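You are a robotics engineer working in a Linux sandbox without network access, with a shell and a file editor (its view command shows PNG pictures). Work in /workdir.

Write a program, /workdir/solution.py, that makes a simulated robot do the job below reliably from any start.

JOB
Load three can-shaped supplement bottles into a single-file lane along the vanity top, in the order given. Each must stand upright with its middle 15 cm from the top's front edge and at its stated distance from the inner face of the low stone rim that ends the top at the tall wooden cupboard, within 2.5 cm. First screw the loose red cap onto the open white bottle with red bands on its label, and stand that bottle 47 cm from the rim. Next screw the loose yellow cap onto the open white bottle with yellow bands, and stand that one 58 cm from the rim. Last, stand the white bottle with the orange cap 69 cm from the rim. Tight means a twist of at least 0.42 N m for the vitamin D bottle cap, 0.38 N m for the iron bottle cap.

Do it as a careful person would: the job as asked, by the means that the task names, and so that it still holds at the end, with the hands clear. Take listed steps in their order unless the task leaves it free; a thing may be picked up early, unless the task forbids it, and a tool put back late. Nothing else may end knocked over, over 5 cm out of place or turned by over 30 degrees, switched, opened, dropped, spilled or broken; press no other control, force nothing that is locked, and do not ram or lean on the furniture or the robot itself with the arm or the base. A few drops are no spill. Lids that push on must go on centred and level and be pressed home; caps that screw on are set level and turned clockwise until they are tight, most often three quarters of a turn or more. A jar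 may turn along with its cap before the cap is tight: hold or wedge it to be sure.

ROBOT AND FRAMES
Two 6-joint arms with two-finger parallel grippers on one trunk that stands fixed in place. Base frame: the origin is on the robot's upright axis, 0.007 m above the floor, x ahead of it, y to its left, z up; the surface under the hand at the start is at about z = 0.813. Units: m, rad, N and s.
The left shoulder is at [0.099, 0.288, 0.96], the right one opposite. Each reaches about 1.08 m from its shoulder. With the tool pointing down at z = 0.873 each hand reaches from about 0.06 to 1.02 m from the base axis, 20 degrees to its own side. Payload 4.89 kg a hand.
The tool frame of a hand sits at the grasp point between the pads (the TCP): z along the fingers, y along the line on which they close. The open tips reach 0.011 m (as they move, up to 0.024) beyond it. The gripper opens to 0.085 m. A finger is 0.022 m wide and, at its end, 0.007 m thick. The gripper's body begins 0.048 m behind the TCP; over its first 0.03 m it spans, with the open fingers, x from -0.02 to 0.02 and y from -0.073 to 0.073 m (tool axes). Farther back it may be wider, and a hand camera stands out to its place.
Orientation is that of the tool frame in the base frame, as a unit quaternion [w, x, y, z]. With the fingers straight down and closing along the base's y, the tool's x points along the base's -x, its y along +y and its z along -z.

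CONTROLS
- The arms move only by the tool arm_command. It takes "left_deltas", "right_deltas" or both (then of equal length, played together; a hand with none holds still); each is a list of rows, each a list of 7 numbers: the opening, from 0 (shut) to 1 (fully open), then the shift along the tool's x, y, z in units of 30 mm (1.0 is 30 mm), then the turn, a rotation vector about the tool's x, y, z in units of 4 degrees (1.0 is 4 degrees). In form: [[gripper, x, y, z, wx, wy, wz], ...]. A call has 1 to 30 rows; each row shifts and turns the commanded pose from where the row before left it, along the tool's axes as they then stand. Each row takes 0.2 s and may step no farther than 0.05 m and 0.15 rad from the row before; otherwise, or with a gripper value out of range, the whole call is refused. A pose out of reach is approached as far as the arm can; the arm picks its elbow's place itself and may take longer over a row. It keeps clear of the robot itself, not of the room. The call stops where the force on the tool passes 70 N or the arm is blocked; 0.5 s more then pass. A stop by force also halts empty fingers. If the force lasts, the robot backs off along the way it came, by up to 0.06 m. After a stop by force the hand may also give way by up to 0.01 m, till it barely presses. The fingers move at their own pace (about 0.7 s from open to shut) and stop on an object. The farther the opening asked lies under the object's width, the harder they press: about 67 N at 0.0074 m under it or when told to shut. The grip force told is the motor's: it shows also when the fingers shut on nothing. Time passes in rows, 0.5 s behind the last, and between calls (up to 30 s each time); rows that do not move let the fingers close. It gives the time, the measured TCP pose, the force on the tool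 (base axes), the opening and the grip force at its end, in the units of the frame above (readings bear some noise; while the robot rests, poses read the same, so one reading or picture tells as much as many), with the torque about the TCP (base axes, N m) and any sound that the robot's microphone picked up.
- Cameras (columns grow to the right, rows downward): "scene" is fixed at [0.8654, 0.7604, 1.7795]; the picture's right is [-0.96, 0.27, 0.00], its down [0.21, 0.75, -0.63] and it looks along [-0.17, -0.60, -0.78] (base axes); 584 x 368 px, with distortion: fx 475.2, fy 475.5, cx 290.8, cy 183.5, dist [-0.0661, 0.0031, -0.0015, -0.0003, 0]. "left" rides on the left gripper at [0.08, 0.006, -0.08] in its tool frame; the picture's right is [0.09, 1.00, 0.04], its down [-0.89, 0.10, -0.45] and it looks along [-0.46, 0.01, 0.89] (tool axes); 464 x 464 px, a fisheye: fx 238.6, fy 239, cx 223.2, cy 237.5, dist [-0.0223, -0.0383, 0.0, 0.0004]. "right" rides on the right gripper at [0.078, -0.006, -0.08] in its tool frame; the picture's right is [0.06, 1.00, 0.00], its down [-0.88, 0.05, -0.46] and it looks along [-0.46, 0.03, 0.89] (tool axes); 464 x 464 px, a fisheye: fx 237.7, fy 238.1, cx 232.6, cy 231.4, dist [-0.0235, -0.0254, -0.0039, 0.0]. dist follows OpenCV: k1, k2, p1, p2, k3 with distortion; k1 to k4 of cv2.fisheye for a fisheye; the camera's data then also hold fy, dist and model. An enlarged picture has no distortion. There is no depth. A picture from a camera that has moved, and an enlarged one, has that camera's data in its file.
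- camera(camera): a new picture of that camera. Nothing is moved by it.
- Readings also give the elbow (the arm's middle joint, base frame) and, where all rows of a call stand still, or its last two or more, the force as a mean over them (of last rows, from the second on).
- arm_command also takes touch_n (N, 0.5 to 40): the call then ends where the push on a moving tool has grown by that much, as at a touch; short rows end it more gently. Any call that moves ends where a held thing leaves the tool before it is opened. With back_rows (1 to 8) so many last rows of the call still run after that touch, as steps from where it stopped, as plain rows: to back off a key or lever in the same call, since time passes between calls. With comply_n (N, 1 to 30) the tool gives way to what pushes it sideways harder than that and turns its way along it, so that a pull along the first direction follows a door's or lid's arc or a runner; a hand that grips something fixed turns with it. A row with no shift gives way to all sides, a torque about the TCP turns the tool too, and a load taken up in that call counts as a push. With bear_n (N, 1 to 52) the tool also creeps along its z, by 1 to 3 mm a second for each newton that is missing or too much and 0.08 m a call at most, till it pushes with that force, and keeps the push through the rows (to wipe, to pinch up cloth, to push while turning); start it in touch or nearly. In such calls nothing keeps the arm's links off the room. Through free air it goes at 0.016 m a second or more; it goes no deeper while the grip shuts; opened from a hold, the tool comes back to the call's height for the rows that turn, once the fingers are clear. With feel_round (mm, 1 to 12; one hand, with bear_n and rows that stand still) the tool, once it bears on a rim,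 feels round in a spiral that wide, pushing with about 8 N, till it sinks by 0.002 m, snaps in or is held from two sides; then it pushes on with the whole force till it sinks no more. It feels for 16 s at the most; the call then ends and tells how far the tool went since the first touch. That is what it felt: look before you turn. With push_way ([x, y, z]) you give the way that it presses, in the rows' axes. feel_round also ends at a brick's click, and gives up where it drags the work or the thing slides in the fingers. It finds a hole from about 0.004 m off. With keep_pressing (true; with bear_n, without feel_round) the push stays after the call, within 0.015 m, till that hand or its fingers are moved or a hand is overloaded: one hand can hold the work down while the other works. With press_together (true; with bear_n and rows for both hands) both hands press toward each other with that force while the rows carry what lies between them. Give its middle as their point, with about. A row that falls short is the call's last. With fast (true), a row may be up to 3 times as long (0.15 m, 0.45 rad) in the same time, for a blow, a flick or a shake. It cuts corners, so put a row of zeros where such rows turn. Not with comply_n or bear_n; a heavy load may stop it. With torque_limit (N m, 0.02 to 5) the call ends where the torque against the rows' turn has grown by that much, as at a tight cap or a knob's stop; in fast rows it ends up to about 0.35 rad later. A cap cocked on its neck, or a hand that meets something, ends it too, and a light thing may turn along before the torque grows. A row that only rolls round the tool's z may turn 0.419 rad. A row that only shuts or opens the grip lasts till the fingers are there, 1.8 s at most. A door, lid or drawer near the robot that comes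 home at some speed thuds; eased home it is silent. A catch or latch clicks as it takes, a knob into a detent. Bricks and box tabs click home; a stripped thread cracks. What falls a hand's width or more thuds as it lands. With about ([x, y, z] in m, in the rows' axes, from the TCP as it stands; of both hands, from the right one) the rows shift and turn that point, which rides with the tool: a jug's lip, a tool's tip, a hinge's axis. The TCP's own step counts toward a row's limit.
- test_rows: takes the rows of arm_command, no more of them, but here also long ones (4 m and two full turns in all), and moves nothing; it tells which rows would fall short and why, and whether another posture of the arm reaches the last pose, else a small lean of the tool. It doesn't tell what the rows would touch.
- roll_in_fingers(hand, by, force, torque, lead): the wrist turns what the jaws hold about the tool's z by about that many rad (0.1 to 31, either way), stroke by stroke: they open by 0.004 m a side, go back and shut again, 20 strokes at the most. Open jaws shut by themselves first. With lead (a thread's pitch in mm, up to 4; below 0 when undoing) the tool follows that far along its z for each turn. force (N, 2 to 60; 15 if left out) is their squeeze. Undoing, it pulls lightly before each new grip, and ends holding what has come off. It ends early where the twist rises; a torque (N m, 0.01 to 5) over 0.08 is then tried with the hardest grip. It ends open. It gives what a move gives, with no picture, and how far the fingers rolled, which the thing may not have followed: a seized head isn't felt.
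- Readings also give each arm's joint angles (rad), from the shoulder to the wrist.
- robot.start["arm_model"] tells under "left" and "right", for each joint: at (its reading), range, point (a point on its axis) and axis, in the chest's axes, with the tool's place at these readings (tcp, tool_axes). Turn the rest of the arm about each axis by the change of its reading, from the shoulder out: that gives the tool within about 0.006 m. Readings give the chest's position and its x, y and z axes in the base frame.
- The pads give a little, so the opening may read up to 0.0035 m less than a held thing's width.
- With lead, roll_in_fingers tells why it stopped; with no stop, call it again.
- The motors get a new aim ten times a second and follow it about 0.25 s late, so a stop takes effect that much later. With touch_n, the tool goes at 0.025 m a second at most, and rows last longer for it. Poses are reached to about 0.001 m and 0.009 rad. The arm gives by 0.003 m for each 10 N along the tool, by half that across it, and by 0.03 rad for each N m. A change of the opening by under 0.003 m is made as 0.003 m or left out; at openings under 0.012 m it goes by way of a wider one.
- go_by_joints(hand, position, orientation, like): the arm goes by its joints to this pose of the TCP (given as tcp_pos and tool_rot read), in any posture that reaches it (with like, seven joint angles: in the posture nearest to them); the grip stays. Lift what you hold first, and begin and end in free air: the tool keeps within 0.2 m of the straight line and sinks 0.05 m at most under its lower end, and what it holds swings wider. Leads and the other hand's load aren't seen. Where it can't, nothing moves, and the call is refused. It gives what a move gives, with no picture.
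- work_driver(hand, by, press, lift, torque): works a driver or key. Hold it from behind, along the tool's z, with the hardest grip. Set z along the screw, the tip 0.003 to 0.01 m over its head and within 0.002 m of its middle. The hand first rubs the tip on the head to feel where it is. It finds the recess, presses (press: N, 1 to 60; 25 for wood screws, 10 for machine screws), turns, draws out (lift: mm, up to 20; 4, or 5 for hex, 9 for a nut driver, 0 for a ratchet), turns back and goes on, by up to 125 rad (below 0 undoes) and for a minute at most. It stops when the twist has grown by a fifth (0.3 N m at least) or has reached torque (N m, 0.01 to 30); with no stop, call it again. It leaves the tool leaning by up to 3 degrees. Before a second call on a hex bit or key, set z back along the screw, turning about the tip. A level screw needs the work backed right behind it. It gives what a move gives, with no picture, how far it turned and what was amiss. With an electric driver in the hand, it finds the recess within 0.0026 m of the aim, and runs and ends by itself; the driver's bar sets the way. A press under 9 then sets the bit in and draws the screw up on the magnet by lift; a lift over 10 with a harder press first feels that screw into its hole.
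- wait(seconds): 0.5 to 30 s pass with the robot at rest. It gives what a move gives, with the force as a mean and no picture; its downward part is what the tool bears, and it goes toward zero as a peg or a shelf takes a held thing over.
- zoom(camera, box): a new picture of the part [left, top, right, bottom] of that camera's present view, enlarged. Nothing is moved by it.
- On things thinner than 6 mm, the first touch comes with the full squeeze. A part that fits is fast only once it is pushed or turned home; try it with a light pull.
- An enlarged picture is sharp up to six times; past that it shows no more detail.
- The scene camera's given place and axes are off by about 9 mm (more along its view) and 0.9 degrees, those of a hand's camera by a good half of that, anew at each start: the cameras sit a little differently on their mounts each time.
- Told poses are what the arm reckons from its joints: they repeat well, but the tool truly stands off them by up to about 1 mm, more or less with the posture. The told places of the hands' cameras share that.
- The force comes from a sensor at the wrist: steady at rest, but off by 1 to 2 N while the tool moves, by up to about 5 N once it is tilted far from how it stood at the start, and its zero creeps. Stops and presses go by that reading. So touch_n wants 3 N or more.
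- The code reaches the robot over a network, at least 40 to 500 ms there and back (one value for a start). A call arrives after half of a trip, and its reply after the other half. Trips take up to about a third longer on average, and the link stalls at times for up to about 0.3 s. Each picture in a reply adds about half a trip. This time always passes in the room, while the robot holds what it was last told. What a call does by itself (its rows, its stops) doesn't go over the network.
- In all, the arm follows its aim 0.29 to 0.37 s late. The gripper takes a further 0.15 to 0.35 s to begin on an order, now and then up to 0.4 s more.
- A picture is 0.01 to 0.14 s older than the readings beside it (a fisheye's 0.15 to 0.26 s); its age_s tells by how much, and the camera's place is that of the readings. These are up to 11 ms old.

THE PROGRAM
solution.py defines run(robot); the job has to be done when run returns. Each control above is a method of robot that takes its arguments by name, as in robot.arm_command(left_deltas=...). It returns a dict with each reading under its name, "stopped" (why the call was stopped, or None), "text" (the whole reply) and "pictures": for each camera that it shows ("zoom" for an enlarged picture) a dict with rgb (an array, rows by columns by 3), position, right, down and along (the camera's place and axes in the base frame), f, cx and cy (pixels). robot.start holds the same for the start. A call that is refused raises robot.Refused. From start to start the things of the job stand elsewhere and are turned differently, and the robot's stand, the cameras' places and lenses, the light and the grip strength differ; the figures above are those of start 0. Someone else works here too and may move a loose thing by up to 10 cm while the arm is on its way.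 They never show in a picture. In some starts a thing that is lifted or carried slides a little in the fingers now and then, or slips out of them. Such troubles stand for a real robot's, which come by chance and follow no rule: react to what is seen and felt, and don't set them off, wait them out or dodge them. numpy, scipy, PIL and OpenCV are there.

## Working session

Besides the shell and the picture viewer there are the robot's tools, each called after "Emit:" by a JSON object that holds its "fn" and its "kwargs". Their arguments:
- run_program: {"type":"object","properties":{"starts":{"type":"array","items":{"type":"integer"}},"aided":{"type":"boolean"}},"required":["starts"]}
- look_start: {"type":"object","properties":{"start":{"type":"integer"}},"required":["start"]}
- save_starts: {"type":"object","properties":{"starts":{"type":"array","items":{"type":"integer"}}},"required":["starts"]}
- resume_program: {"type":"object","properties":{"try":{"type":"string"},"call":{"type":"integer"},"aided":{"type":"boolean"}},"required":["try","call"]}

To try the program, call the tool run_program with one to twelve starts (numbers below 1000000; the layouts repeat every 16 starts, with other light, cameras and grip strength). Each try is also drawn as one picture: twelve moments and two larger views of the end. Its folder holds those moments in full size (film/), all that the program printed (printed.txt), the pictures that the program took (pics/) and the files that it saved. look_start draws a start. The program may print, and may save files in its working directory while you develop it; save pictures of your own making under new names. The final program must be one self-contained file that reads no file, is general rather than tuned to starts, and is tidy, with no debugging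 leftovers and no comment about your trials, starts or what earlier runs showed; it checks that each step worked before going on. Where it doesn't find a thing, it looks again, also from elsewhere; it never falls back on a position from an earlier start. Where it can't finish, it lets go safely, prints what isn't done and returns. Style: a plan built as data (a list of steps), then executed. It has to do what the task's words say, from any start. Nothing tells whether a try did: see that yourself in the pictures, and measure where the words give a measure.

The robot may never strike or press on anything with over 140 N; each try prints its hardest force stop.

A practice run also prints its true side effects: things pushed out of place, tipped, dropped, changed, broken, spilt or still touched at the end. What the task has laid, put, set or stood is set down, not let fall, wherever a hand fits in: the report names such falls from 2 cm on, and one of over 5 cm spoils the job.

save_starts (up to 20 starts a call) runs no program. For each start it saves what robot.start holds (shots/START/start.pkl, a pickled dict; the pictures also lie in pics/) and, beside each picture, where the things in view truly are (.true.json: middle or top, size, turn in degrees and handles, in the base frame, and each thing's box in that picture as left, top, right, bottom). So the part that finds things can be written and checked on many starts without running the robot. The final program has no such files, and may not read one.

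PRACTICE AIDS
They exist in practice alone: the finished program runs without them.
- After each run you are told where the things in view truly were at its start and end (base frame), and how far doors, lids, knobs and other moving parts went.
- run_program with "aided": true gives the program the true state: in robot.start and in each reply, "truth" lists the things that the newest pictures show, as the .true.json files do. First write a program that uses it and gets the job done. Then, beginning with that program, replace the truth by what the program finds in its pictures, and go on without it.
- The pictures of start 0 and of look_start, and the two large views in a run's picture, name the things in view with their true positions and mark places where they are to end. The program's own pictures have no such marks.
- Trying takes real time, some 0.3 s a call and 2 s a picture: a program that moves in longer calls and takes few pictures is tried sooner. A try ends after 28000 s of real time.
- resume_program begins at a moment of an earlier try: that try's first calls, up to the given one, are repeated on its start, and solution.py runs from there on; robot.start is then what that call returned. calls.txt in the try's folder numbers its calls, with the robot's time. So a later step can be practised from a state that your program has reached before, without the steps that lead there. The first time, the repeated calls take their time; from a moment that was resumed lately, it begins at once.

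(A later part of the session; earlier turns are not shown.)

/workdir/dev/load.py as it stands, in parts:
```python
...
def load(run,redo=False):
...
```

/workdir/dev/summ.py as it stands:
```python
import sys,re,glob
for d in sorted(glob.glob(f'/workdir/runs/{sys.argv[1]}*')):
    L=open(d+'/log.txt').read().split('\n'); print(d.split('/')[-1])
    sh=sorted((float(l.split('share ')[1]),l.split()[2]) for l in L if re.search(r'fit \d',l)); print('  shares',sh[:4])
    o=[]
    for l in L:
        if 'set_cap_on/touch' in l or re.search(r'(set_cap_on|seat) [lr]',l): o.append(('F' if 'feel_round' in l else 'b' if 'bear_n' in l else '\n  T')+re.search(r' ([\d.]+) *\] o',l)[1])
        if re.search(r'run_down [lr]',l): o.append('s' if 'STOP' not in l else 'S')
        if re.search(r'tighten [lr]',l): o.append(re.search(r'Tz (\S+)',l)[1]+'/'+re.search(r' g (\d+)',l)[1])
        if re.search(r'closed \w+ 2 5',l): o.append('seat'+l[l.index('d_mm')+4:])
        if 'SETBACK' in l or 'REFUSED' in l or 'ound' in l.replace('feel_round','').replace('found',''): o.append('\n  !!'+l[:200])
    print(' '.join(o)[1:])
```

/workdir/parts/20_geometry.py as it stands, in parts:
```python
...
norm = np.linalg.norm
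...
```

Emit:
{"fn": "run_program", "kwargs": {"starts": [160,162,170,171,172,173,174,11,13,2]}}

```text
start 160: the program ran to its end; ended at 843 s after 353 calls; force stops 0; side effects: none; picture: runs/013_start160/film.png
truly, at the start (base frame, m): 
truly, at the end (base frame, m): iron bottle middle [0.708, -0.187, 0.853], turned -147.0 degrees; middle of the vanity top top [0.864, 0.144, 0.813], turned -83.0 degrees; vitamin D bottle middle [0.694, -0.078, 0.857], turned 157.0 degrees; vitamin C bottle middle [0.682, 0.029, 0.85], turned -106.0 degrees; cough syrup cap middle [0.602, -0.279, 0.901], turned -143.0 degrees; antacid flip lid middle [0.65, -0.318, 0.933], turned to -0.0 degrees (shut 0.0, open 165.0); antacid bottle cap middle [0.65, -0.318, 0.926], turned -89.0 degrees; cream carton scrap middle [0.641, -0.402, 0.878], turned 14.0 degrees; caplet blister middle [0.634, -0.408, 0.867], turned -74.0 degrees; cough syrup bottle middle [0.602, -0.279, 0.86], turned -143.0 degrees; antacid bottle middle [0.65, -0.318, 0.871], turned -89.0 degrees; cold sore gel tube middle [0.661, -0.467, 0.856], turned 12.0 degrees; softgel blister middle [0.672, -0.541, 0.853], turned -84.0 degrees; medicine organizer case middle [0.702, -0.465, 0.863], turned -77.0 degrees; spare organizer case lid middle [0.696, -0.459, 0.846], turned to -0.0 degrees (shut 0.0, open 180.0); cold tablet packet middle [0.716, -0.501, 0.876], turned -78.0 degrees
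truly, parts that move: antacid flip lid turns from 0 (shut) to 165 (open) degrees: -0 at the start, -0 to -0 on the way, -0 at the end; next name key slides from 0 (shut) to 2 (open) mm: -0 at the start, -0 to -0 on the way, -0 at the end; printer power key slides from 0 (shut) to 2 (open) mm: -0 at the start, -0 to -0 on the way, -0 at the end; print key slides from 0 (shut) to 2 (open) mm: -0 at the start, -0 to -0 on the way, -0 at the end; scale tare button slides from 0 (shut) to 2 (open) mm: -0 at the start, -0 to -0 on the way, -0 at the end; tape cover turns from 0 (shut) to 115 (open) degrees: -0 at the start, -0 to -0 on the way, -0 at the end; thermometer key slides from 0 (shut) to 2 (open) mm: -0 at the start, -0 to -0 on the way, -0 at the end; Monday lid turns from 0 (shut) to 125 (open) degrees: -0 at the start, -0 to -0 on the way, -0 at the end
Done: screw the red cap onto the bottle with red bands.
Done: stand that bottle 47 cm from the rim.
Done: screw the yellow cap onto the bottle with yellow bands.
Done: stand that bottle 58 cm from the rim.
Done: stand the bottle with the orange cap 69 cm from the rim.
All three bottles stand capped in the lane.

start 162: the program ran to its end; ended at 762 s after 340 calls; force stops 0; side effects: none; picture: runs/013_start162/film.png
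truly, at the start (base frame, m): 
truly, at the end (base frame, m): iron bottle middle [0.64, -0.316, 0.856], turned 81.0 degrees; middle of the vanity top top [0.866, -0.026, 0.816], turned -96.0 degrees; vitamin D bottle middle [0.651, -0.205, 0.86], turned 112.0 degrees; vitamin C bottle middle [0.662, -0.098, 0.854], turned -96.0 degrees; cough syrup cap middle [0.517, -0.376, 0.905], turned -126.0 degrees; antacid flip lid middle [0.564, -0.421, 0.937], turned to -0.0 degrees (shut 0.0, open 165.0); antacid bottle cap middle [0.564, -0.421, 0.93], turned -153.0 degrees; cream carton scrap middle [0.528, -0.509, 0.882], turned 1.0 degrees; cough syrup bottle middle [0.517, -0.376, 0.863], turned -126.0 degrees; caplet blister middle [0.526, -0.508, 0.878], turned -93.0 degrees; caplet blister middle [0.519, -0.514, 0.871], turned -87.0 degrees; antacid bottle middle [0.564, -0.421, 0.875], turned -153.0 degrees; caplet blister middle [0.529, -0.508, 0.864], turned -80.0 degrees; cold sore gel tube middle [0.532, -0.577, 0.859], turned -1.0 degrees; iron bottle cap middle [0.64, -0.316, 0.893], turned -66.0 degrees; medicine organizer case middle [0.573, -0.584, 0.867], turned -90.0 degrees
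truly, parts that move: antacid flip lid turns from 0 (shut) to 165 (open) degrees: -0 at the start, -0 to -0 on the way, -0 at the end; scale tare button slides from 0 (shut) to 2 (open) mm: -0 at the start, -0 to -0 on the way, -0 at the end; printer power key slides from 0 (shut) to 2 (open) mm: -0 at the start, -0 to -0 on the way, -0 at the end; next name key slides from 0 (shut) to 2 (open) mm: -0 at the start, -0 to -0 on the way, -0 at the end; print key slides from 0 (shut) to 2 (open) mm: -0 at the start, -0 to -0 on the way, -0 at the end; thermometer key slides from 0 (shut) to 2 (open) mm: -0 at the start, -0 to -0 on the way, -0 at the end; tape cover turns from 0 (shut) to 115 (open) degrees: -0 at the start, -0 to -0 on the way, -0 at the end; Monday lid turns from 0 (shut) to 125 (open) degrees: -0 at the start, -0 to -0 on the way, -0 at the end
Done: screw the red cap onto the bottle with red bands.
Done: stand that bottle 47 cm from the rim.
Done: screw the yellow cap onto the bottle with yellow bands.
Done: stand that bottle 58 cm from the rim.
Done: stand the bottle with the orange cap 69 cm from the rim.
All three bottles stand capped in the lane.

start 170: the program did not end by itself; ended at 153 s after 82 calls; force stops 0; side effects: none; picture: runs/013_start170/film.png
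truly, at the start (base frame, m): iron bottle middle [0.589, 0.033, 0.865], turned -104.0 degrees; middle of the vanity top top [0.838, 0.141, 0.825], turned -83.0 degrees; vitamin D bottle middle [0.616, 0.275, 0.869], turned -32.0 degrees; vitamin C bottle middle [0.977, -0.016, 0.863], turned -77.0 degrees; antacid flip lid middle [0.625, -0.312, 0.946], turned to -0.0 degrees (shut 0.0, open 165.0); cough syrup cap middle [0.581, -0.279, 0.914], turned -141.0 degrees; antacid bottle cap middle [0.625, -0.312, 0.939], turned -144.0 degrees; printer power key middle [0.785, 0.416, 0.87], slid to -0.0 (shut 0.0, open 0.002); next name key middle [0.786, 0.382, 0.87], slid to -0.0 (shut 0.0, open 0.002); print key middle [0.788, 0.348, 0.87], slid to -0.0 (shut 0.0, open 0.002); vitamin D bottle cap middle [0.706, 0.275, 0.832], turned -64.0 degrees; cough syrup bottle middle [0.581, -0.279, 0.872], turned -141.0 degrees; antacid bottle middle [0.625, -0.312, 0.884], turned -144.0 degrees; label printer middle [0.843, 0.366, 0.847], turned -88.0 degrees; teaspoon middle [0.774, 0.546, 0.832], turned 12.0 degrees; cream carton scrap middle [0.617, -0.405, 0.891], turned 14.0 degrees
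truly, at the end (base frame, m): iron bottle middle [0.589, 0.033, 0.865], turned -104.0 degrees; middle of the vanity top top [0.838, 0.141, 0.825], turned -83.0 degrees; vitamin D bottle middle [0.616, 0.275, 0.869], turned -32.0 degrees; vitamin C bottle middle [0.977, -0.016, 0.863], turned -77.0 degrees; antacid flip lid middle [0.625, -0.312, 0.946], turned to -0.0 degrees (shut 0.0, open 165.0); antacid bottle cap middle [0.625, -0.312, 0.939], turned -144.0 degrees; cough syrup cap middle [0.581, -0.279, 0.914], turned -141.0 degrees; antacid bottle middle [0.625, -0.312, 0.884], turned -144.0 degrees; saline packet middle [0.72, -0.394, 0.879], turned 103.0 degrees; swab tub lid middle [0.851, -0.352, 0.876], turned -53.0 degrees; saline packet middle [0.721, -0.398, 0.877], turned 103.0 degrees; saline packet middle [0.721, -0.399, 0.875], turned 102.0 degrees; cough syrup bottle middle [0.581, -0.279, 0.872], turned -141.0 degrees; saline packet middle [0.722, -0.404, 0.872], turned 104.0 degrees; saline packet middle [0.722, -0.405, 0.865], turned 102.0 degrees; green medicine carton middle [0.86, -0.134, 0.836], turned -75.0 degrees
truly, parts that move: antacid flip lid turns from 0 (shut) to 165 (open) degrees: -0 at the start, -0 to -0 on the way, -0 at the end; printer power key slides from 0 (shut) to 2 (open) mm: -0 at the start, -0 to -0 on the way, -0 at the end; next name key slides from 0 (shut) to 2 (open) mm: -0 at the start, -0 to -0 on the way, -0 at the end; print key slides from 0 (shut) to 2 (open) mm: -0 at the start, -0 to -0 on the way, -0 at the end; spare organizer case lid turns from 0 (shut) to 180 (open) degrees: -0 at the start, -0 to -0 on the way, -0 at the end; thermometer key slides from 0 (shut) to 2 (open) mm: -0 at the start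, -0 to -0 on the way, -0 at the end; scale tare button slides from 0 (shut) to 2 (open) mm: -0 at the start, -0 to -0 on the way, -0 at the end; tape cover turns from 0 (shut) to 115 (open) degrees: -0 at the start, -0 to -0 on the way, -0 at the end

start 171: the program ran to its end; ended at 669 s after 334 calls; force stops 0; side effects: none; picture: runs/013_start171/film.png
truly, at the start (base frame, m): iron bottle middle [0.669, 0.047, 0.862], turned 55.0 degrees; middle of the vanity top top [0.883, 0.051, 0.822], turned -95.0 degrees; vitamin D bottle middle [0.574, 0.183, 0.866], turned 91.0 degrees; vitamin C bottle middle [0.98, -0.15, 0.859], turned -104.0 degrees; cough syrup cap middle [0.534, -0.309, 0.91], turned 171.0 degrees; antacid flip lid middle [0.584, -0.352, 0.942], turned to -0.0 degrees (shut 0.0, open 165.0); antacid bottle cap middle [0.584, -0.352, 0.935], turned -107.0 degrees; cough syrup bottle middle [0.534, -0.309, 0.869], turned 171.0 degrees; antacid bottle middle [0.584, -0.352, 0.88], turned -107.0 degrees; cream carton scrap middle [0.554, -0.438, 0.887], turned 2.0 degrees; caplet blister middle [0.552, -0.438, 0.883], turned -92.0 degrees; caplet blister middle [0.545, -0.443, 0.876], turned -86.0 degrees; caplet blister middle [0.556, -0.437, 0.869], turned -79.0 degrees; caplet blister middle [0.557, -0.435, 0.862], turned -103.0 degrees; saline packet middle [0.658, -0.449, 0.876], turned 91.0 degrees; cold sore gel tube middle [0.56, -0.507, 0.865], turned 0.0 degrees
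truly, at the end (base frame, m): iron bottle middle [0.663, -0.241, 0.862], turned 56.0 degrees; middle of the vanity top top [0.883, 0.051, 0.822], turned -95.0 degrees; vitamin D bottle middle [0.671, -0.133, 0.866], turned 94.0 degrees; vitamin C bottle middle [0.68, -0.023, 0.859], turned -78.0 degrees; antacid flip lid middle [0.584, -0.352, 0.942], turned to -0.0 degrees (shut 0.0, open 165.0); cough syrup cap middle [0.534, -0.309, 0.91], turned 171.0 degrees; antacid bottle cap middle [0.584, -0.352, 0.935], turned -107.0 degrees; cream carton scrap middle [0.554, -0.438, 0.887], turned 2.0 degrees; caplet blister middle [0.552, -0.438, 0.883], turned -92.0 degrees; caplet blister middle [0.545, -0.443, 0.876], turned -86.0 degrees; caplet blister middle [0.556, -0.437, 0.869], turned -79.0 degrees; caplet blister middle [0.557, -0.435, 0.862], turned -103.0 degrees; cough syrup bottle middle [0.534, -0.309, 0.869], turned 171.0 degrees; antacid bottle middle [0.584, -0.352, 0.88], turned -107.0 degrees; cold sore gel tube middle [0.56, -0.507, 0.865], turned 0.0 degrees; medicine organizer case middle [0.601, -0.512, 0.872], turned -89.0 degrees
truly, parts that move: antacid flip lid turns from 0 (shut) to 165 (open) degrees: -0 at the start, -0 to -0 on the way, -0 at the end; printer power key slides from 0 (shut) to 2 (open) mm: -0 at the start, -0 to -0 on the way, -0 at the end; next name key slides from 0 (shut) to 2 (open) mm: -0 at the start, -0 to -0 on the way, -0 at the end; print key slides from 0 (shut) to 2 (open) mm: -0 at the start, -0 to -0 on the way, -0 at the end; scale tare button slides from 0 (shut) to 2 (open) mm: -0 at the start, -0 to -0 on the way, -0 at the end; thermometer key slides from 0 (shut) to 2 (open) mm: -0 at the start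, -0 to -0 on the way, -0 at the end; green carton flap turns from 0 (shut) to 95 (open) degrees: 62 at the start, 62 to 62 on the way, 62 at the end; tape cover turns from 0 (shut) to 115 (open) degrees: -0 at the start, -0 to -0 on the way, -0 at the end
Done: screw the red cap onto the bottle with red bands.
Done: stand that bottle 47 cm from the rim.
Done: screw the yellow cap onto the bottle with yellow bands.
Done: stand that bottle 58 cm from the rim.
Done: stand the bottle with the orange cap 69 cm from the rim.
All three bottles stand capped in the lane.

start 172: the program ran to its end; ended at 694 s after 328 calls; force stops 0; side effects: none; picture: runs/013_start172/film.png
truly, at the start (base frame, m): iron bottle middle [0.551, 0.074, 0.858], turned -9.0 degrees; middle of the vanity top top [0.85, -0.008, 0.818], turned -93.0 degrees; vitamin D bottle middle [0.584, 0.253, 0.862], turned -117.0 degrees; vitamin C bottle middle [0.945, -0.182, 0.856], turned -103.0 degrees; antacid flip lid middle [0.563, -0.422, 0.939], turned to -0.0 degrees (shut 0.0, open 165.0); cough syrup cap middle [0.521, -0.373, 0.907], turned 159.0 degrees; antacid bottle cap middle [0.563, -0.422, 0.932], turned -102.0 degrees; cough syrup bottle middle [0.521, -0.373, 0.865], turned 159.0 degrees; antacid bottle middle [0.563, -0.422, 0.877], turned -102.0 degrees; cream carton scrap middle [0.536, -0.507, 0.884], turned 4.0 degrees; caplet blister middle [0.535, -0.507, 0.88], turned -90.0 degrees; caplet blister middle [0.528, -0.513, 0.873], turned -84.0 degrees; caplet blister middle [0.538, -0.506, 0.866], turned -77.0 degrees; caplet blister middle [0.539, -0.504, 0.858], turned -101.0 degrees; saline packet middle [0.64, -0.515, 0.872], turned 93.0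 degrees; softgel blister middle [0.747, -0.192, 0.822], turned -78.0 degrees
truly, at the end (base frame, m): iron bottle middle [0.638, -0.309, 0.858], turned -14.0 degrees; middle of the vanity top top [0.85, -0.008, 0.818], turned -93.0 degrees; vitamin D bottle middle [0.646, -0.2, 0.862], turned -117.0 degrees; vitamin C bottle middle [0.652, -0.089, 0.856], turned -103.0 degrees; antacid flip lid middle [0.563, -0.422, 0.939], turned to -0.0 degrees (shut 0.0, open 165.0); cough syrup cap middle [0.521, -0.373, 0.907], turned 159.0 degrees; antacid bottle cap middle [0.563, -0.422, 0.932], turned -102.0 degrees; cream carton scrap middle [0.536, -0.507, 0.884], turned 4.0 degrees; cough syrup bottle middle [0.521, -0.373, 0.865], turned 159.0 degrees; caplet blister middle [0.535, -0.507, 0.88], turned -90.0 degrees; caplet blister middle [0.528, -0.513, 0.873], turned -84.0 degrees; antacid bottle middle [0.563, -0.422, 0.877], turned -102.0 degrees; caplet blister middle [0.538, -0.506, 0.866], turned -77.0 degrees; caplet blister middle [0.539, -0.504, 0.858], turned -101.0 degrees; iron bottle cap middle [0.638, -0.309, 0.895], turned -74.0 degrees; cold sore gel tube middle [0.544, -0.575, 0.861], turned 2.0 degrees
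truly, parts that move: antacid flip lid turns from 0 (shut) to 165 (open) degrees: -0 at the start, -0 to -0 on the way, -0 at the end; scale tare button slides from 0 (shut) to 2 (open) mm: -0 at the start, -0 to -0 on the way, -0 at the end; print key slides from 0 (shut) to 2 (open) mm: -0 at the start, -0 to -0 on the way, -0 at the end; next name key slides from 0 (shut) to 2 (open) mm: -0 at the start, -0 to -0 on the way, -0 at the end; printer power key slides from 0 (shut) to 2 (open) mm: -0 at the start, -0 to -0 on the way, -0 at the end; thermometer key slides from 0 (shut) to 2 (open) mm: -0 at the start, -0 to -0 on the way, -0 at the end; tape cover turns from 0 (shut) to 115 (open) degrees: -0 at the start, -0 to -0 on the way, -0 at the end; Monday lid turns from 0 (shut) to 125 (open) degrees: -0 at the start, -0 to -0 on the way, -0 at the end
Done: screw the red cap onto the bottle with red bands.
Done: stand that bottle 47 cm from the rim.
Done: screw the yellow cap onto the bottle with yellow bands.
Done: stand that bottle 58 cm from the rim.
Done: stand the bottle with the orange cap 69 cm from the rim.
All three bottles stand capped in the lane.

start 173: the program ran to its end; ended at 856 s after 367 calls; force stops 0; side effects: none; picture: runs/013_start173/film.png
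truly, at the start (base frame, m): iron bottle middle [0.671, 0.299, 0.852], turned -152.0 degrees; middle of the vanity top top [0.873, 0.163, 0.812], turned -87.0 degrees; vitamin D bottle middle [0.63, 0.435, 0.856], turned -107.0 degrees; vitamin C bottle middle [0.988, -0.006, 0.849], turned -96.0 degrees; cough syrup cap middle [0.583, -0.229, 0.9], turned -173.0 degrees; antacid flip lid middle [0.629, -0.284, 0.932], turned to -0.0 degrees (shut 0.0, open 165.0); antacid bottle cap middle [0.629, -0.284, 0.925], turned -93.0 degrees; cough syrup bottle middle [0.583, -0.229, 0.859], turned -173.0 degrees; antacid bottle middle [0.629, -0.284, 0.87], turned -93.0 degrees; cream carton scrap middle [0.615, -0.367, 0.877], turned 10.0 degrees; caplet blister middle [0.607, -0.373, 0.866], turned -78.0 degrees; caplet blister middle [0.616, -0.365, 0.859], turned -71.0 degrees; caplet blister middle [0.617, -0.363, 0.852], turned -95.0 degrees; saline packet middle [0.719, -0.363, 0.866], turned 99.0 degrees; saline packet middle [0.72, -0.37, 0.856], turned 98.0 degrees; cold sore gel tube middle [0.63, -0.433, 0.854], turned 8.0 degrees
truly, at the end (base frame, m): iron bottle middle [0.695, -0.158, 0.852], turned -152.0 degrees; middle of the vanity top top [0.873, 0.163, 0.812], turned -87.0 degrees; vitamin D bottle middle [0.689, -0.049, 0.856], turned -107.0 degrees; vitamin C bottle middle [0.683, 0.062, 0.849], turned -111.0 degrees; antacid flip lid middle [0.629, -0.284, 0.932], turned to -0.0 degrees (shut 0.0, open 165.0); antacid bottle cap middle [0.629, -0.284, 0.925], turned -93.0 degrees; cream carton scrap middle [0.615, -0.367, 0.877], turned 10.0 degrees; cough syrup cap middle [0.583, -0.229, 0.9], turned -173.0 degrees; caplet blister middle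 [0.607, -0.373, 0.866], turned -78.0 degrees; caplet blister middle [0.616, -0.365, 0.859], turned -71.0 degrees; cold sore gel tube middle [0.63, -0.433, 0.854], turned 8.0 degrees; antacid bottle middle [0.629, -0.284, 0.87], turned -93.0 degrees; cough syrup bottle middle [0.583, -0.229, 0.859], turned -173.0 degrees; softgel blister middle [0.636, -0.508, 0.852], turned -88.0 degrees; cold tablet packet middle [0.682, -0.471, 0.875], turned -82.0 degrees; medicine organizer case middle [0.671, -0.434, 0.862], turned -81.0 degrees
truly, parts that move: antacid flip lid turns from 0 (shut) to 165 (open) degrees: -0 at the start, -0 to -0 on the way, -0 at the end; printer power key slides from 0 (shut) to 2 (open) mm: -0 at the start, -0 to -0 on the way, -0 at the end; next name key slides from 0 (shut) to 2 (open) mm: -0 at the start, -0 to -0 on the way, -0 at the end; tape cover turns from 0 (shut) to 115 (open) degrees: -0 at the start, -0 to -0 on the way, -0 at the end; print key slides from 0 (shut) to 2 (open) mm: -0 at the start, -0 to -0 on the way, -0 at the end; thermometer key slides from 0 (shut) to 2 (open) mm: -0 at the start, -0 to -0 on the way, -0 at the end; green carton flap turns from 0 (shut) to 95 (open) degrees: 62 at the start, 62 to 62 on the way, 62 at the end; Monday lid turns from 0 (shut) to 125 (open) degrees: -0 at the start, -0 to -0 on the way, -0 at the end
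Done: screw the red cap onto the bottle with red bands.
Done: stand that bottle 47 cm from the rim.
Done: screw the yellow cap onto the bottle with yellow bands.
Done: stand that bottle 58 cm from the rim.
Done: stand the bottle with the orange cap 69 cm from the rim.
All three bottles stand capped in the lane.

start 174: the program did not end by itself; ended at 151 s after 82 calls; force stops 0; side effects: none; picture: runs/013_start174/film.png
truly, at the start (base frame, m): iron bottle middle [0.575, -0.053, 0.863], turned -17.0 degrees; middle of the vanity top top [0.868, 0.185, 0.823], turned -85.0 degrees; vitamin D bottle middle [0.568, 0.483, 0.867], turned -103.0 degrees; vitamin C bottle middle [0.988, 0.017, 0.86], turned -85.0 degrees; cough syrup cap middle [0.599, -0.22, 0.911], turned -130.0 degrees; antacid flip lid middle [0.654, -0.263, 0.944], turned to -0.0 degrees (shut 0.0, open 165.0); antacid bottle cap middle [0.654, -0.263, 0.936], turned -131.0 degrees; cough syrup bottle middle [0.599, -0.22, 0.87], turned -130.0 degrees; antacid bottle middle [0.654, -0.263, 0.881], turned -131.0 degrees; cream carton scrap middle [0.633, -0.356, 0.888], turned 13.0 degrees; caplet blister middle [0.632, -0.355, 0.884], turned -82.0 degrees; caplet blister middle [0.626, -0.362, 0.877], turned -76.0 degrees; caplet blister middle [0.634, -0.354, 0.87], turned -69.0 degrees; caplet blister middle [0.635, -0.352, 0.863], turned -92.0 degrees; saline packet middle [0.737, -0.348, 0.877], turned 102.0 degrees; cold sore gel tube middle [0.651, -0.422, 0.866], turned 10.0 degrees
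truly, at the end (base frame, m): iron bottle middle [0.575, -0.053, 0.863], turned -17.0 degrees; middle of the vanity top top [0.868, 0.185, 0.823], turned -85.0 degrees; vitamin D bottle middle [0.568, 0.483, 0.867], turned -103.0 degrees; vitamin C bottle middle [0.988, 0.017, 0.86], turned -85.0 degrees; antacid flip lid middle [0.654, -0.263, 0.944], turned to -0.0 degrees (shut 0.0, open 165.0); antacid bottle cap middle [0.654, -0.263, 0.936], turned -131.0 degrees; cough syrup cap middle [0.599, -0.22, 0.911], turned -130.0 degrees; antacid bottle middle [0.654, -0.263, 0.881], turned -131.0 degrees; saline packet middle [0.737, -0.348, 0.877], turned 102.0 degrees; saline packet middle [0.738, -0.351, 0.875], turned 102.0 degrees; saline packet middle [0.739, -0.357, 0.87], turned 102.0 degrees; cream carton scrap middle [0.633, -0.356, 0.888], turned 13.0 degrees; swab tub lid middle [0.856, -0.309, 0.871], turned -137.0 degrees; caplet blister middle [0.632, -0.355, 0.884], turned -82.0 degrees; cough syrup bottle middle [0.599, -0.22, 0.87], turned -130.0 degrees; caplet blister middle [0.634, -0.354, 0.87], turned -69.0 degrees
truly, parts that move: antacid flip lid turns from 0 (shut) to 165 (open) degrees: -0 at the start, -0 to -0 on the way, -0 at the end; print key slides from 0 (shut) to 2 (open) mm: -0 at the start, -0 to -0 on the way, -0 at the end; next name key slides from 0 (shut) to 2 (open) mm: -0 at the start, -0 to -0 on the way, -0 at the end; printer power key slides from 0 (shut) to 2 (open) mm: -0 at the start, -0 to -0 on the way, -0 at the end; scale tare button slides from 0 (shut) to 2 (open) mm: -0 at the start, -0 to -0 on the way, -0 at the end; tape cover turns from 0 (shut) to 115 (open) degrees: -0 at the start, -0 to -0 on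 the way, -0 at the end; thermometer key slides from 0 (shut) to 2 (open) mm: -0 at the start, -0 to -0 on the way, -0 at the end; Monday lid turns from 0 (shut) to 125 (open) degrees: -0 at the start, -0 to -0 on the way, -0 at the end

start 11: the program ran to its end; ended at 708 s after 337 calls; force stops 0; side effects: none; picture: runs/013_start11/film.png
truly, at the start (base frame, m): iron bottle middle [0.669, 0.047, 0.862], turned 55.0 degrees; middle of the vanity top top [0.883, 0.051, 0.822], turned -95.0 degrees; vitamin D bottle middle [0.574, 0.184, 0.866], turned 91.0 degrees; vitamin C bottle middle [0.98, -0.15, 0.859], turned -104.0 degrees; antacid flip lid middle [0.584, -0.352, 0.942], turned to -0.0 degrees (shut 0.0, open 165.0); antacid bottle cap middle [0.584, -0.352, 0.935], turned -107.0 degrees; cough syrup cap middle [0.534, -0.309, 0.91], turned 171.0 degrees; antacid bottle middle [0.584, -0.352, 0.88], turned -107.0 degrees; cough syrup bottle middle [0.534, -0.309, 0.869], turned 171.0 degrees; cream carton scrap middle [0.554, -0.438, 0.887], turned 2.0 degrees; saline packet middle [0.658, -0.449, 0.876], turned 92.0 degrees; caplet blister middle [0.556, -0.437, 0.869], turned -79.0 degrees; softgel blister middle [0.769, -0.112, 0.826], turned -109.0 degrees; caplet blister middle [0.557, -0.435, 0.862], turned -103.0 degrees; swab tub lid middle [0.792, -0.414, 0.871], turned -142.0 degrees; green name panel middle [0.862, -0.201, 0.847], turned -87.0 degrees
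truly, at the end (base frame, m): iron bottle middle [0.662, -0.24, 0.862], turned 52.0 degrees; middle of the vanity top top [0.883, 0.051, 0.822], turned -95.0 degrees; vitamin D bottle middle [0.672, -0.131, 0.866], turned 75.0 degrees; vitamin C bottle middle [0.682, -0.022, 0.859], turned -78.0 degrees; antacid flip lid middle [0.584, -0.352, 0.942], turned to -0.0 degrees (shut 0.0, open 165.0); cough syrup cap middle [0.534, -0.309, 0.91], turned 171.0 degrees; antacid bottle cap middle [0.584, -0.352, 0.935], turned -107.0 degrees; cream carton scrap middle [0.554, -0.438, 0.887], turned 2.0 degrees; caplet blister middle [0.545, -0.443, 0.876], turned -86.0 degrees; cough syrup bottle middle [0.534, -0.309, 0.869], turned 171.0 degrees; antacid bottle middle [0.584, -0.352, 0.88], turned -107.0 degrees; cold sore gel tube middle [0.56, -0.507, 0.865], turned 0.0 degrees; medicine organizer case middle [0.601, -0.512, 0.872], turned -89.0 degrees; cold tablet packet middle [0.606, -0.55, 0.885], turned -90.0 degrees; spare organizer case lid middle [0.596, -0.505, 0.855], turned to -0.0 degrees (shut 0.0, open 180.0); softgel blister middle [0.556, -0.581, 0.862], turned -96.0 degrees
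truly, parts that move: antacid flip lid turns from 0 (shut) to 165 (open) degrees: -0 at the start, -0 to -0 on the way, -0 at the end; printer power key slides from 0 (shut) to 2 (open) mm: -0 at the start, -0 to -0 on the way, -0 at the end; next name key slides from 0 (shut) to 2 (open) mm: -0 at the start, -0 to -0 on the way, -0 at the end; print key slides from 0 (shut) to 2 (open) mm: -0 at the start, -0 to -0 on the way, -0 at the end; thermometer key slides from 0 (shut) to 2 (open) mm: -0 at the start, -0 to -0 on the way, -0 at the end; scale tare button slides from 0 (shut) to 2 (open) mm: -0 at the start, -0 to -0 on the way, -0 at the end; green carton flap turns from 0 (shut) to 95 (open) degrees: 62 at the start, 62 to 62 on the way, 62 at the end; tape cover turns from 0 (shut) to 115 (open) degrees: -0 at the start, -0 to -0 on the way, -0 at the end
Done: screw the red cap onto the bottle with red bands.
Done: stand that bottle 47 cm from the rim.
Done: screw the yellow cap onto the bottle with yellow bands.
Done: stand that bottle 58 cm from the rim.
Done: stand the bottle with the orange cap 69 cm from the rim.
All three bottles stand capped in the lane.

start 13: the program did not end by itself; ended at 160 s after 82 calls; force stops 0; side effects: none; picture: runs/013_start13/film.png
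truly, at the start (base frame, m): iron bottle middle [0.67, 0.299, 0.852], turned -152.0 degrees; middle of the vanity top top [0.873, 0.163, 0.812], turned -87.0 degrees; vitamin D bottle middle [0.63, 0.435, 0.856], turned -107.0 degrees; vitamin C bottle middle [0.988, -0.006, 0.849], turned -96.0 degrees; cough syrup cap middle [0.583, -0.229, 0.9], turned -173.0 degrees; antacid flip lid middle [0.629, -0.284, 0.932], turned to -0.0 degrees (shut 0.0, open 165.0); antacid bottle cap middle [0.629, -0.284, 0.925], turned -93.0 degrees; cough syrup bottle middle [0.583, -0.229, 0.859], turned -173.0 degrees; antacid bottle middle [0.629, -0.284, 0.87], turned -93.0 degrees; cream carton scrap middle [0.615, -0.367, 0.877], turned 11.0 degrees; caplet blister middle [0.613, -0.366, 0.873], turned -84.0 degrees; caplet blister middle [0.607, -0.373, 0.866], turned -78.0 degrees; caplet blister middle [0.616, -0.365, 0.859], turned -71.0 degrees; caplet blister middle [0.617, -0.363, 0.852], turned -95.0 degrees; softgel blister middle [0.793, -0.027, 0.816], turned -110.0 degrees; printer power key middle [0.841, 0.383, 0.856], slid to -0.0 (shut 0.0, open 0.002)
truly, at the end (base frame, m): iron bottle middle [0.67, 0.299, 0.852], turned -152.0 degrees; middle of the vanity top top [0.873, 0.163, 0.812], turned -87.0 degrees; vitamin D bottle middle [0.63, 0.435, 0.856], turned -107.0 degrees; vitamin C bottle middle [0.988, -0.006, 0.849], turned -96.0 degrees; antacid flip lid middle [0.629, -0.284, 0.932], turned to -0.0 degrees (shut 0.0, open 165.0); antacid bottle cap middle [0.629, -0.284, 0.925], turned -93.0 degrees; cough syrup cap middle [0.583, -0.229, 0.9], turned -173.0 degrees; antacid bottle middle [0.629, -0.284, 0.87], turned -93.0 degrees; saline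 packet middle [0.719, -0.363, 0.866], turned 99.0 degrees; saline packet middle [0.72, -0.367, 0.863], turned 99.0 degrees; swab tub lid middle [0.841, -0.322, 0.861], turned -84.0 degrees; saline packet middle [0.72, -0.368, 0.861], turned 98.0 degrees; saline packet middle [0.721, -0.373, 0.859], turned 100.0 degrees; cream carton scrap middle [0.615, -0.367, 0.877], turned 11.0 degrees; cough syrup bottle middle [0.583, -0.229, 0.859], turned -173.0 degrees; caplet blister middle [0.616, -0.365, 0.859], turned -71.0 degrees
truly, parts that move: antacid flip lid turns from 0 (shut) to 165 (open) degrees: -0 at the start, -0 to -0 on the way, -0 at the end; printer power key slides from 0 (shut) to 2 (open) mm: -0 at the start, -0 to -0 on the way, -0 at the end; next name key slides from 0 (shut) to 2 (open) mm: -0 at the start, -0 to -0 on the way, -0 at the end; tape cover turns from 0 (shut) to 115 (open) degrees: -0 at the start, -0 to -0 on the way, -0 at the end; print key slides from 0 (shut) to 2 (open) mm: -0 at the start, -0 to -0 on the way, -0 at the end; thermometer key slides from 0 (shut) to 2 (open) mm: -0 at the start, -0 to -0 on the way, -0 at the end; green carton flap turns from 0 (shut) to 95 (open) degrees: 62 at the start, 62 to 62 on the way, 62 at the end; Monday lid turns from 0 (shut) to 125 (open) degrees: -0 at the start, -0 to -0 on the way, -0 at the end

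start 2: the program ran to its end; ended at 688 s after 326 calls; force stops 0; side effects: none; picture: runs/013_start2/film.png
truly, at the start (base frame, m): 
truly, at the end (base frame, m): iron bottle middle [0.64, -0.316, 0.856], turned 83.0 degrees; middle of the vanity top top [0.866, -0.026, 0.816], turned -96.0 degrees; vitamin D bottle middle [0.65, -0.207, 0.86], turned 124.0 degrees; vitamin C bottle middle [0.663, -0.096, 0.854], turned -51.0 degrees; cough syrup cap middle [0.517, -0.376, 0.905], turned -126.0 degrees; antacid flip lid middle [0.564, -0.421, 0.937], turned to -0.0 degrees (shut 0.0, open 165.0); antacid bottle cap middle [0.564, -0.421, 0.93], turned -153.0 degrees; cream carton scrap middle [0.527, -0.509, 0.882], turned 1.0 degrees; cough syrup bottle middle [0.517, -0.376, 0.863], turned -126.0 degrees; caplet blister middle [0.519, -0.514, 0.871], turned -87.0 degrees; antacid bottle middle [0.564, -0.421, 0.875], turned -153.0 degrees; caplet blister middle [0.529, -0.508, 0.864], turned -80.0 degrees; caplet blister middle [0.53, -0.506, 0.856], turned -104.0 degrees; cold sore gel tube middle [0.532, -0.577, 0.859], turned -1.0 degrees; iron bottle cap middle [0.64, -0.316, 0.893], turned -33.0 degrees; medicine organizer case middle [0.573, -0.584, 0.867], turned -90.0 degrees
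truly, parts that move: antacid flip lid turns from 0 (shut) to 165 (open) degrees: -0 at the start, -0 to -0 on the way, -0 at the end; scale tare button slides from 0 (shut) to 2 (open) mm: -0 at the start, -0 to -0 on the way, -0 at the end; printer power key slides from 0 (shut) to 2 (open) mm: -0 at the start, -0 to -0 on the way, -0 at the end; next name key slides from 0 (shut) to 2 (open) mm: -0 at the start, -0 to -0 on the way, -0 at the end; print key slides from 0 (shut) to 2 (open) mm: -0 at the start, -0 to -0 on the way, -0 at the end; thermometer key slides from 0 (shut) to 2 (open) mm: -0 at the start, -0 to -0 on the way, -0 at the end; tape cover turns from 0 (shut) to 115 (open) degrees: -0 at the start, -0 to -0 on the way, -0 at the end; Monday lid turns from 0 (shut) to 125 (open) degrees: -0 at the start, -0 to -0 on the way, -0 at the end
Done: screw the red cap onto the bottle with red bands.
Done: stand that bottle 47 cm from the rim.
Done: screw the yellow cap onto the bottle with yellow bands.
Done: stand that bottle 58 cm from the rim.
Done: stand the bottle with the orange cap 69 cm from the rim.
All three bottles stand capped in the lane.
```

```bash
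cd /workdir; for s in 170 174 13; do echo == $s; ls -la runs/013_start$s | head -20; cat runs/013_start$s/printed.txt | tail -20; tail -5 runs/013_start$s/log.txt | cut -c1-300; tail -3 runs/013_start$s/calls.txt | cut -c1-200; done; nproc; free -g
```

```text
== 170
total 23872
drwxr-xr-x  4 agent agent     4096 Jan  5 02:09 .
drwxr-xr-x 41 agent agent     4096 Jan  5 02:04 ..
-rw-r--r--  1 agent agent     1530 Jan  1  1970 calls.txt
drwxr-xr-x  2 agent agent     4096 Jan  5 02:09 film
-rw-r--r--  1 agent agent  1717206 Jan  1  1970 film.png
-rw-r--r--  1 agent agent      843 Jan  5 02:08 log.txt
drwxr-xr-x  2 agent agent     4096 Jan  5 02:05 pics
-rw-r--r--  1 agent agent        0 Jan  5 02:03 printed.txt
-rw-r--r--  1 agent agent    69824 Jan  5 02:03 solution.py
-rw-r--r--  1 agent agent 22624248 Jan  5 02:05 survey0.pkl
 152.5 fit  open red 35 4 top [0.5894 0.0324 0.9054] d_mm [-0.6 -0.1  2. ] r 0.0167 tilt 0.0 share 1.0
 152.5 fit  open yellow 35 4 top [0.6163 0.2746 0.9133] d_mm [ 1.3 -0.4  0.9] r 0.0188 tilt 0.0 share 1.0
 152.5 fit  closed warm 35 4 top [ 0.9776 -0.0168  0.9025] d_mm [0.1 0.7 5.1] r 0.0219 tilt 0.0 share 1.0
 152.5 fit  cap yellow 35 4 top [0.7058 0.2748 0.8374] d_mm [ 0.8 -0.2  3. ] r 0.024 tilt 0.0 share 0.97
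 152.5 fit  cap red 35 4 top [0.7102 0.1578 0.8375] d_mm [0.2 0.3 3.1] r 0.0218 tilt 0.0 share 1.0
80 149.9 s zoom
81 152.5 s arm_command
82 152.7 s zoom
== 174
total 23888
drwxr-xr-x  4 agent agent     4096 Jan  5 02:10 .
drwxr-xr-x 41 agent agent     4096 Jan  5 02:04 ..
-rw-r--r--  1 agent agent     1521 Jan  1  1970 calls.txt
drwxr-xr-x  2 agent agent     4096 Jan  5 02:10 film
-rw-r--r--  1 agent agent  1734570 Jan  1  1970 film.png
-rw-r--r--  1 agent agent      947 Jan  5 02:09 log.txt
drwxr-xr-x  2 agent agent     4096 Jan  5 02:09 pics
-rw-r--r--  1 agent agent        0 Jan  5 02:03 printed.txt
-rw-r--r--  1 agent agent    69824 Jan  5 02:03 solution.py
-rw-r--r--  1 agent agent 22624248 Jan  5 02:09 survey0.pkl
 150.6 fit  closed warm 35 4 top [0.9875 0.0175 0.9   ] d_mm [ 0.  -0.   5.4] r 0.0219 tilt 0.0 share 1.0
 150.6 fit  open red 35 4 top [ 0.5746 -0.0526  0.9025] d_mm [-0.4 -0.1  1.9] r 0.0167 tilt 0.0 share 1.0
 150.6 fit  cap yellow 35 4 top [0.7169 0.3174 0.8346] d_mm [ 1.9 -0.1  3. ] r 0.0239 tilt 0.0 share 1.0
 150.6 fit  cap red 35 4 top [0.7442 0.2025 0.8349] d_mm [1.7 0.  3.4] r 0.0218 tilt 0.0 share 0.99
 150.6 fit  cap yellow 35 4 top [1.0592 0.3483 0.8425] d_mm [ 1.7 -1.7  1.9] r 0.0256 tilt 0.0 share 0.5
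80 148.3 s zoom
81 150.6 s arm_command
82 150.7 s zoom
== 13
total 23812
drwxr-xr-x  4 agent agent     4096 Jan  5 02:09 .
drwxr-xr-x 41 agent agent     4096 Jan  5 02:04 ..
-rw-r--r--  1 agent agent     1531 Jan  1  1970 calls.txt
drwxr-xr-x  2 agent agent     4096 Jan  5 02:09 film
-rw-r--r--  1 agent agent  1657708 Jan  1  1970 film.png
-rw-r--r--  1 agent agent     1063 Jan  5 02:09 log.txt
drwxr-xr-x  2 agent agent     4096 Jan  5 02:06 pics
-rw-r--r--  1 agent agent        0 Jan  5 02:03 printed.txt
-rw-r--r--  1 agent agent    69824 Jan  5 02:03 solution.py
-rw-r--r--  1 agent agent 22624248 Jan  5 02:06 survey0.pkl
 160.0 fit  closed warm 35 4 top [ 0.9891 -0.0057  0.8893] d_mm [-0.9 -0.7  5.4] r 0.0219 tilt 0.0 share 1.0
 160.0 fit  closed warm 35 4 top [ 1.2005 -0.012   0.8755] d_mm [ 8.  -4.5 -2.3] r 0.0217 tilt 0.0 share 0.29
 160.0 fit  cap yellow 35 4 top [0.7459 0.2845 0.8245] d_mm [ 0.9 -0.5  3.6] r 0.024 tilt 0.0 share 0.95
 160.0 fit  cap red 35 4 top [0.754  0.1773 0.8243] d_mm [ 1.5 -0.2  3.4] r 0.0218 tilt 0.0 share 1.0
 160.0 fit  cap yellow 35 4 top [1.074  0.3747 0.8238] d_mm [ 1.5 -2.8 -6.1] r 0.0279 tilt 0.0 share 0.41
80 157.3 s zoom
81 160.0 s arm_command
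82 160.3 s zoom
2
               total        used        free      shared  buff/cache   available
Mem:               3           0           3           0           0           3
Swap:              0           0           0
```

```bash
cd /workdir && python dev/summ.py 013 2>&1 | cut -c1-260
```

```text
013_start11
  shares [(0.74, '7'), (0.95, '21'), (0.97, '18'), (0.97, '19')]
  T0.9262 b0.9203 s s s S 0.47/62 0.52/62 0.67/62 seat [ 0.  -0.8 -0.3] r 0.0218 tilt 0.7 share 1.0 
  T0.9276 b0.9275 s s s S 0.05/62 0.06/61 0.44/62 0.53/61 0.52/62 0.49/62 0.47/62 0.45/62 0.39/62 0.34/62 0.15/62 0.11/62 0.28/62 0.53/62 0.52/62 0.61/62 0.67/62 seat [ 0.5 -1.4 -0.5] r 0.024 tilt 1.1 share 0.95
013_start13
  shares []

013_start160
  shares [(0.63, '1'), (0.88, '10'), (0.88, '17'), (0.93, '11')]
  T0.9106 b0.9106 s s s S 0.19/80 0.47/79 0.51/80 0.66/80 seat [ 0.  -1.7 -0.5] r 0.0218 tilt 0.7 share 0.93 
  T0.924 b0.9238 F0.9184 s s s S 0.43/80 0.62/80 0.74/80 seat [ 0.3 -0.9 -0.2] r 0.0239 tilt 0.8 share 0.97
013_start162
  shares [(0.61, '14'), (0.67, '1'), (0.77, '11'), (0.88, '7')]
  T0.9146 b0.9145 s s s S 0.12/39 0.48/40 0.51/39 0.66/39 seat [0.6 0.2 1.1] r 0.0219 tilt 1.3 share 0.95 
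  T0.921 b0.9209 s s s S 0.04/39 0.04/39 0.45/40 0.43/39 0.54/40 0.53/39 0.48/39 0.5/40 0.49/40 0.47/40 0.44/39 0.35/39 0.34/39 0.31/40 0.37/39 0.39/40 0.48/39 0.6/39 0.66/40 seat [ 0.7 -0.4  0.7] r 0.024 tilt 1.2 share 0.99
013_start170
  shares []

013_start171
  shares [(0.61, '7'), (0.77, '11'), (0.95, '8'), (0.97, '14')]
  T0.9268 b0.9266 F0.9213 s s s S 0.21/75 0.22/75 0.23/75 0.2/76 0.26/76 0.25/76 0.22/76 0.23/75 0.24/75 0.42/76 0.52/76 0.66/75 seat [-0.4 -1.5 -0.6] r 0.022 tilt 1.6 share 0.95 
  T0.9338 b0.9335 F0.9282 s s s S 0.49/76 0.52/77 0.66/76 seat [-0.1 -1.1 -0.2] r 0.0241 tilt 1.5 share 0.97
013_start172
  shares [(0.83, '11'), (0.94, '20'), (0.94, '7'), (0.97, '18')]
  T0.9168 b0.9167 s s s S 0.07/41 0.4/41 0.48/42 0.66/42 seat [-0.1 -0.4 -0.3] r 0.0218 tilt 0.8 share 0.97 
  T0.9295 b0.9294 F0.9236 s s s S 0.5/40 0.65/41 0.66/40 seat [ 0.1 -0.4 -0.1] r 0.024 tilt 1.1 share 0.98
013_start173
  shares [(0.5, '14'), (0.55, '1'), (0.55, '20'), (0.67, '6')]
  T0.9092 b0.9091 s s s S 0.36/58 0.56/57 0.68/58 seat [ 0.2 -0.2 -0.3] r 0.0218 tilt 0.3 share 0.97 
  T0.9167 b0.9166 s s s S 0.28/58 0.52/58 0.53/58 0.67/58 seat [ 0.1 -0.7  0. ] r 0.024 tilt 0.6 share 0.98
013_start174
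  shares []

013_start2
  shares [(0.56, '14'), (0.65, '11'), (0.72, '13'), (0.8, '1')]
  T0.9144 b0.9143 s s s S 0.49/61 0.52/61 0.67/60 seat [ 0.1 -0.8 -0.1] r 0.0219 tilt 0.4 share 0.93 
  T0.9217 b0.9216 s s s S 0.08/61 0.56/60 0.56/61 0.68/61 seat [ 0.6 -0.7 -0.1] r 0.0241 tilt 0.5 share 0.99
```

```bash
cd /workdir && head -2 runs/013_start174/log.txt | cut -c1-150; ls shots/0 shots/0/pics; python - <<'E'
import json,glob,pickle,numpy as np,os
def truth(s):
    T={}
    for f in glob.glob(f'/workdir/shots/{s}/pics/*.true.json')+glob.glob(f'/workdir/shots/{s}/*.true.json'):
        j=json.load(open(f))
        for t in (j if isinstance(j,list) else j.get('things',j)):
            T[t['name']]=t
    return T
N={'red bottle':'iron bottle','yellow bottle':'vitamin D bottle','orange bottle':'vitamin C bottle','red cap':'iron bottle cap','yellow cap':'vitamin D bottle cap'}
for d in sorted(glob.glob('/workdir/runs/01[0-3]*')):
    if not os.path.exists(d+'/room0.pkl'): continue
    s=int(d.split('start')[1]); T=truth(s%16)
    th=pickle.load(open(d+'/room0.pkl','rb'))[2]
    print(d.split('/')[-1],[ (round(1000*np.linalg.norm(th[k]['top'][:2]-np.array(T[v]['middle'][:2]))) if k in th and v in T else None) for k,v in N.items()])
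E
```

```text
 145.6 #77 survey/find_frame/glide r [ 0.8004 -0.2597  1.1604] o 0.0853 g 0.0 F [-0.2, 0.7, 0.9] Tz 0.05  
 148.2 #79 survey/find_frame/glide r [ 0.8009 -0.1605  1.0798] o 0.0853 g 0.2 F [-0.3, 0.3, 1.1] Tz 0.06  
shots/0:
pics
start.pkl

shots/0/pics:
000_left.json
000_left.png
000_left.true.json
000_right.json
000_right.png
000_right.true.json
000_scene.json
000_scene.png
000_scene.true.jsonTraceback (most recent call last):
  File "<stdin>", line 14, in <module>
KeyError: 'middle'
```

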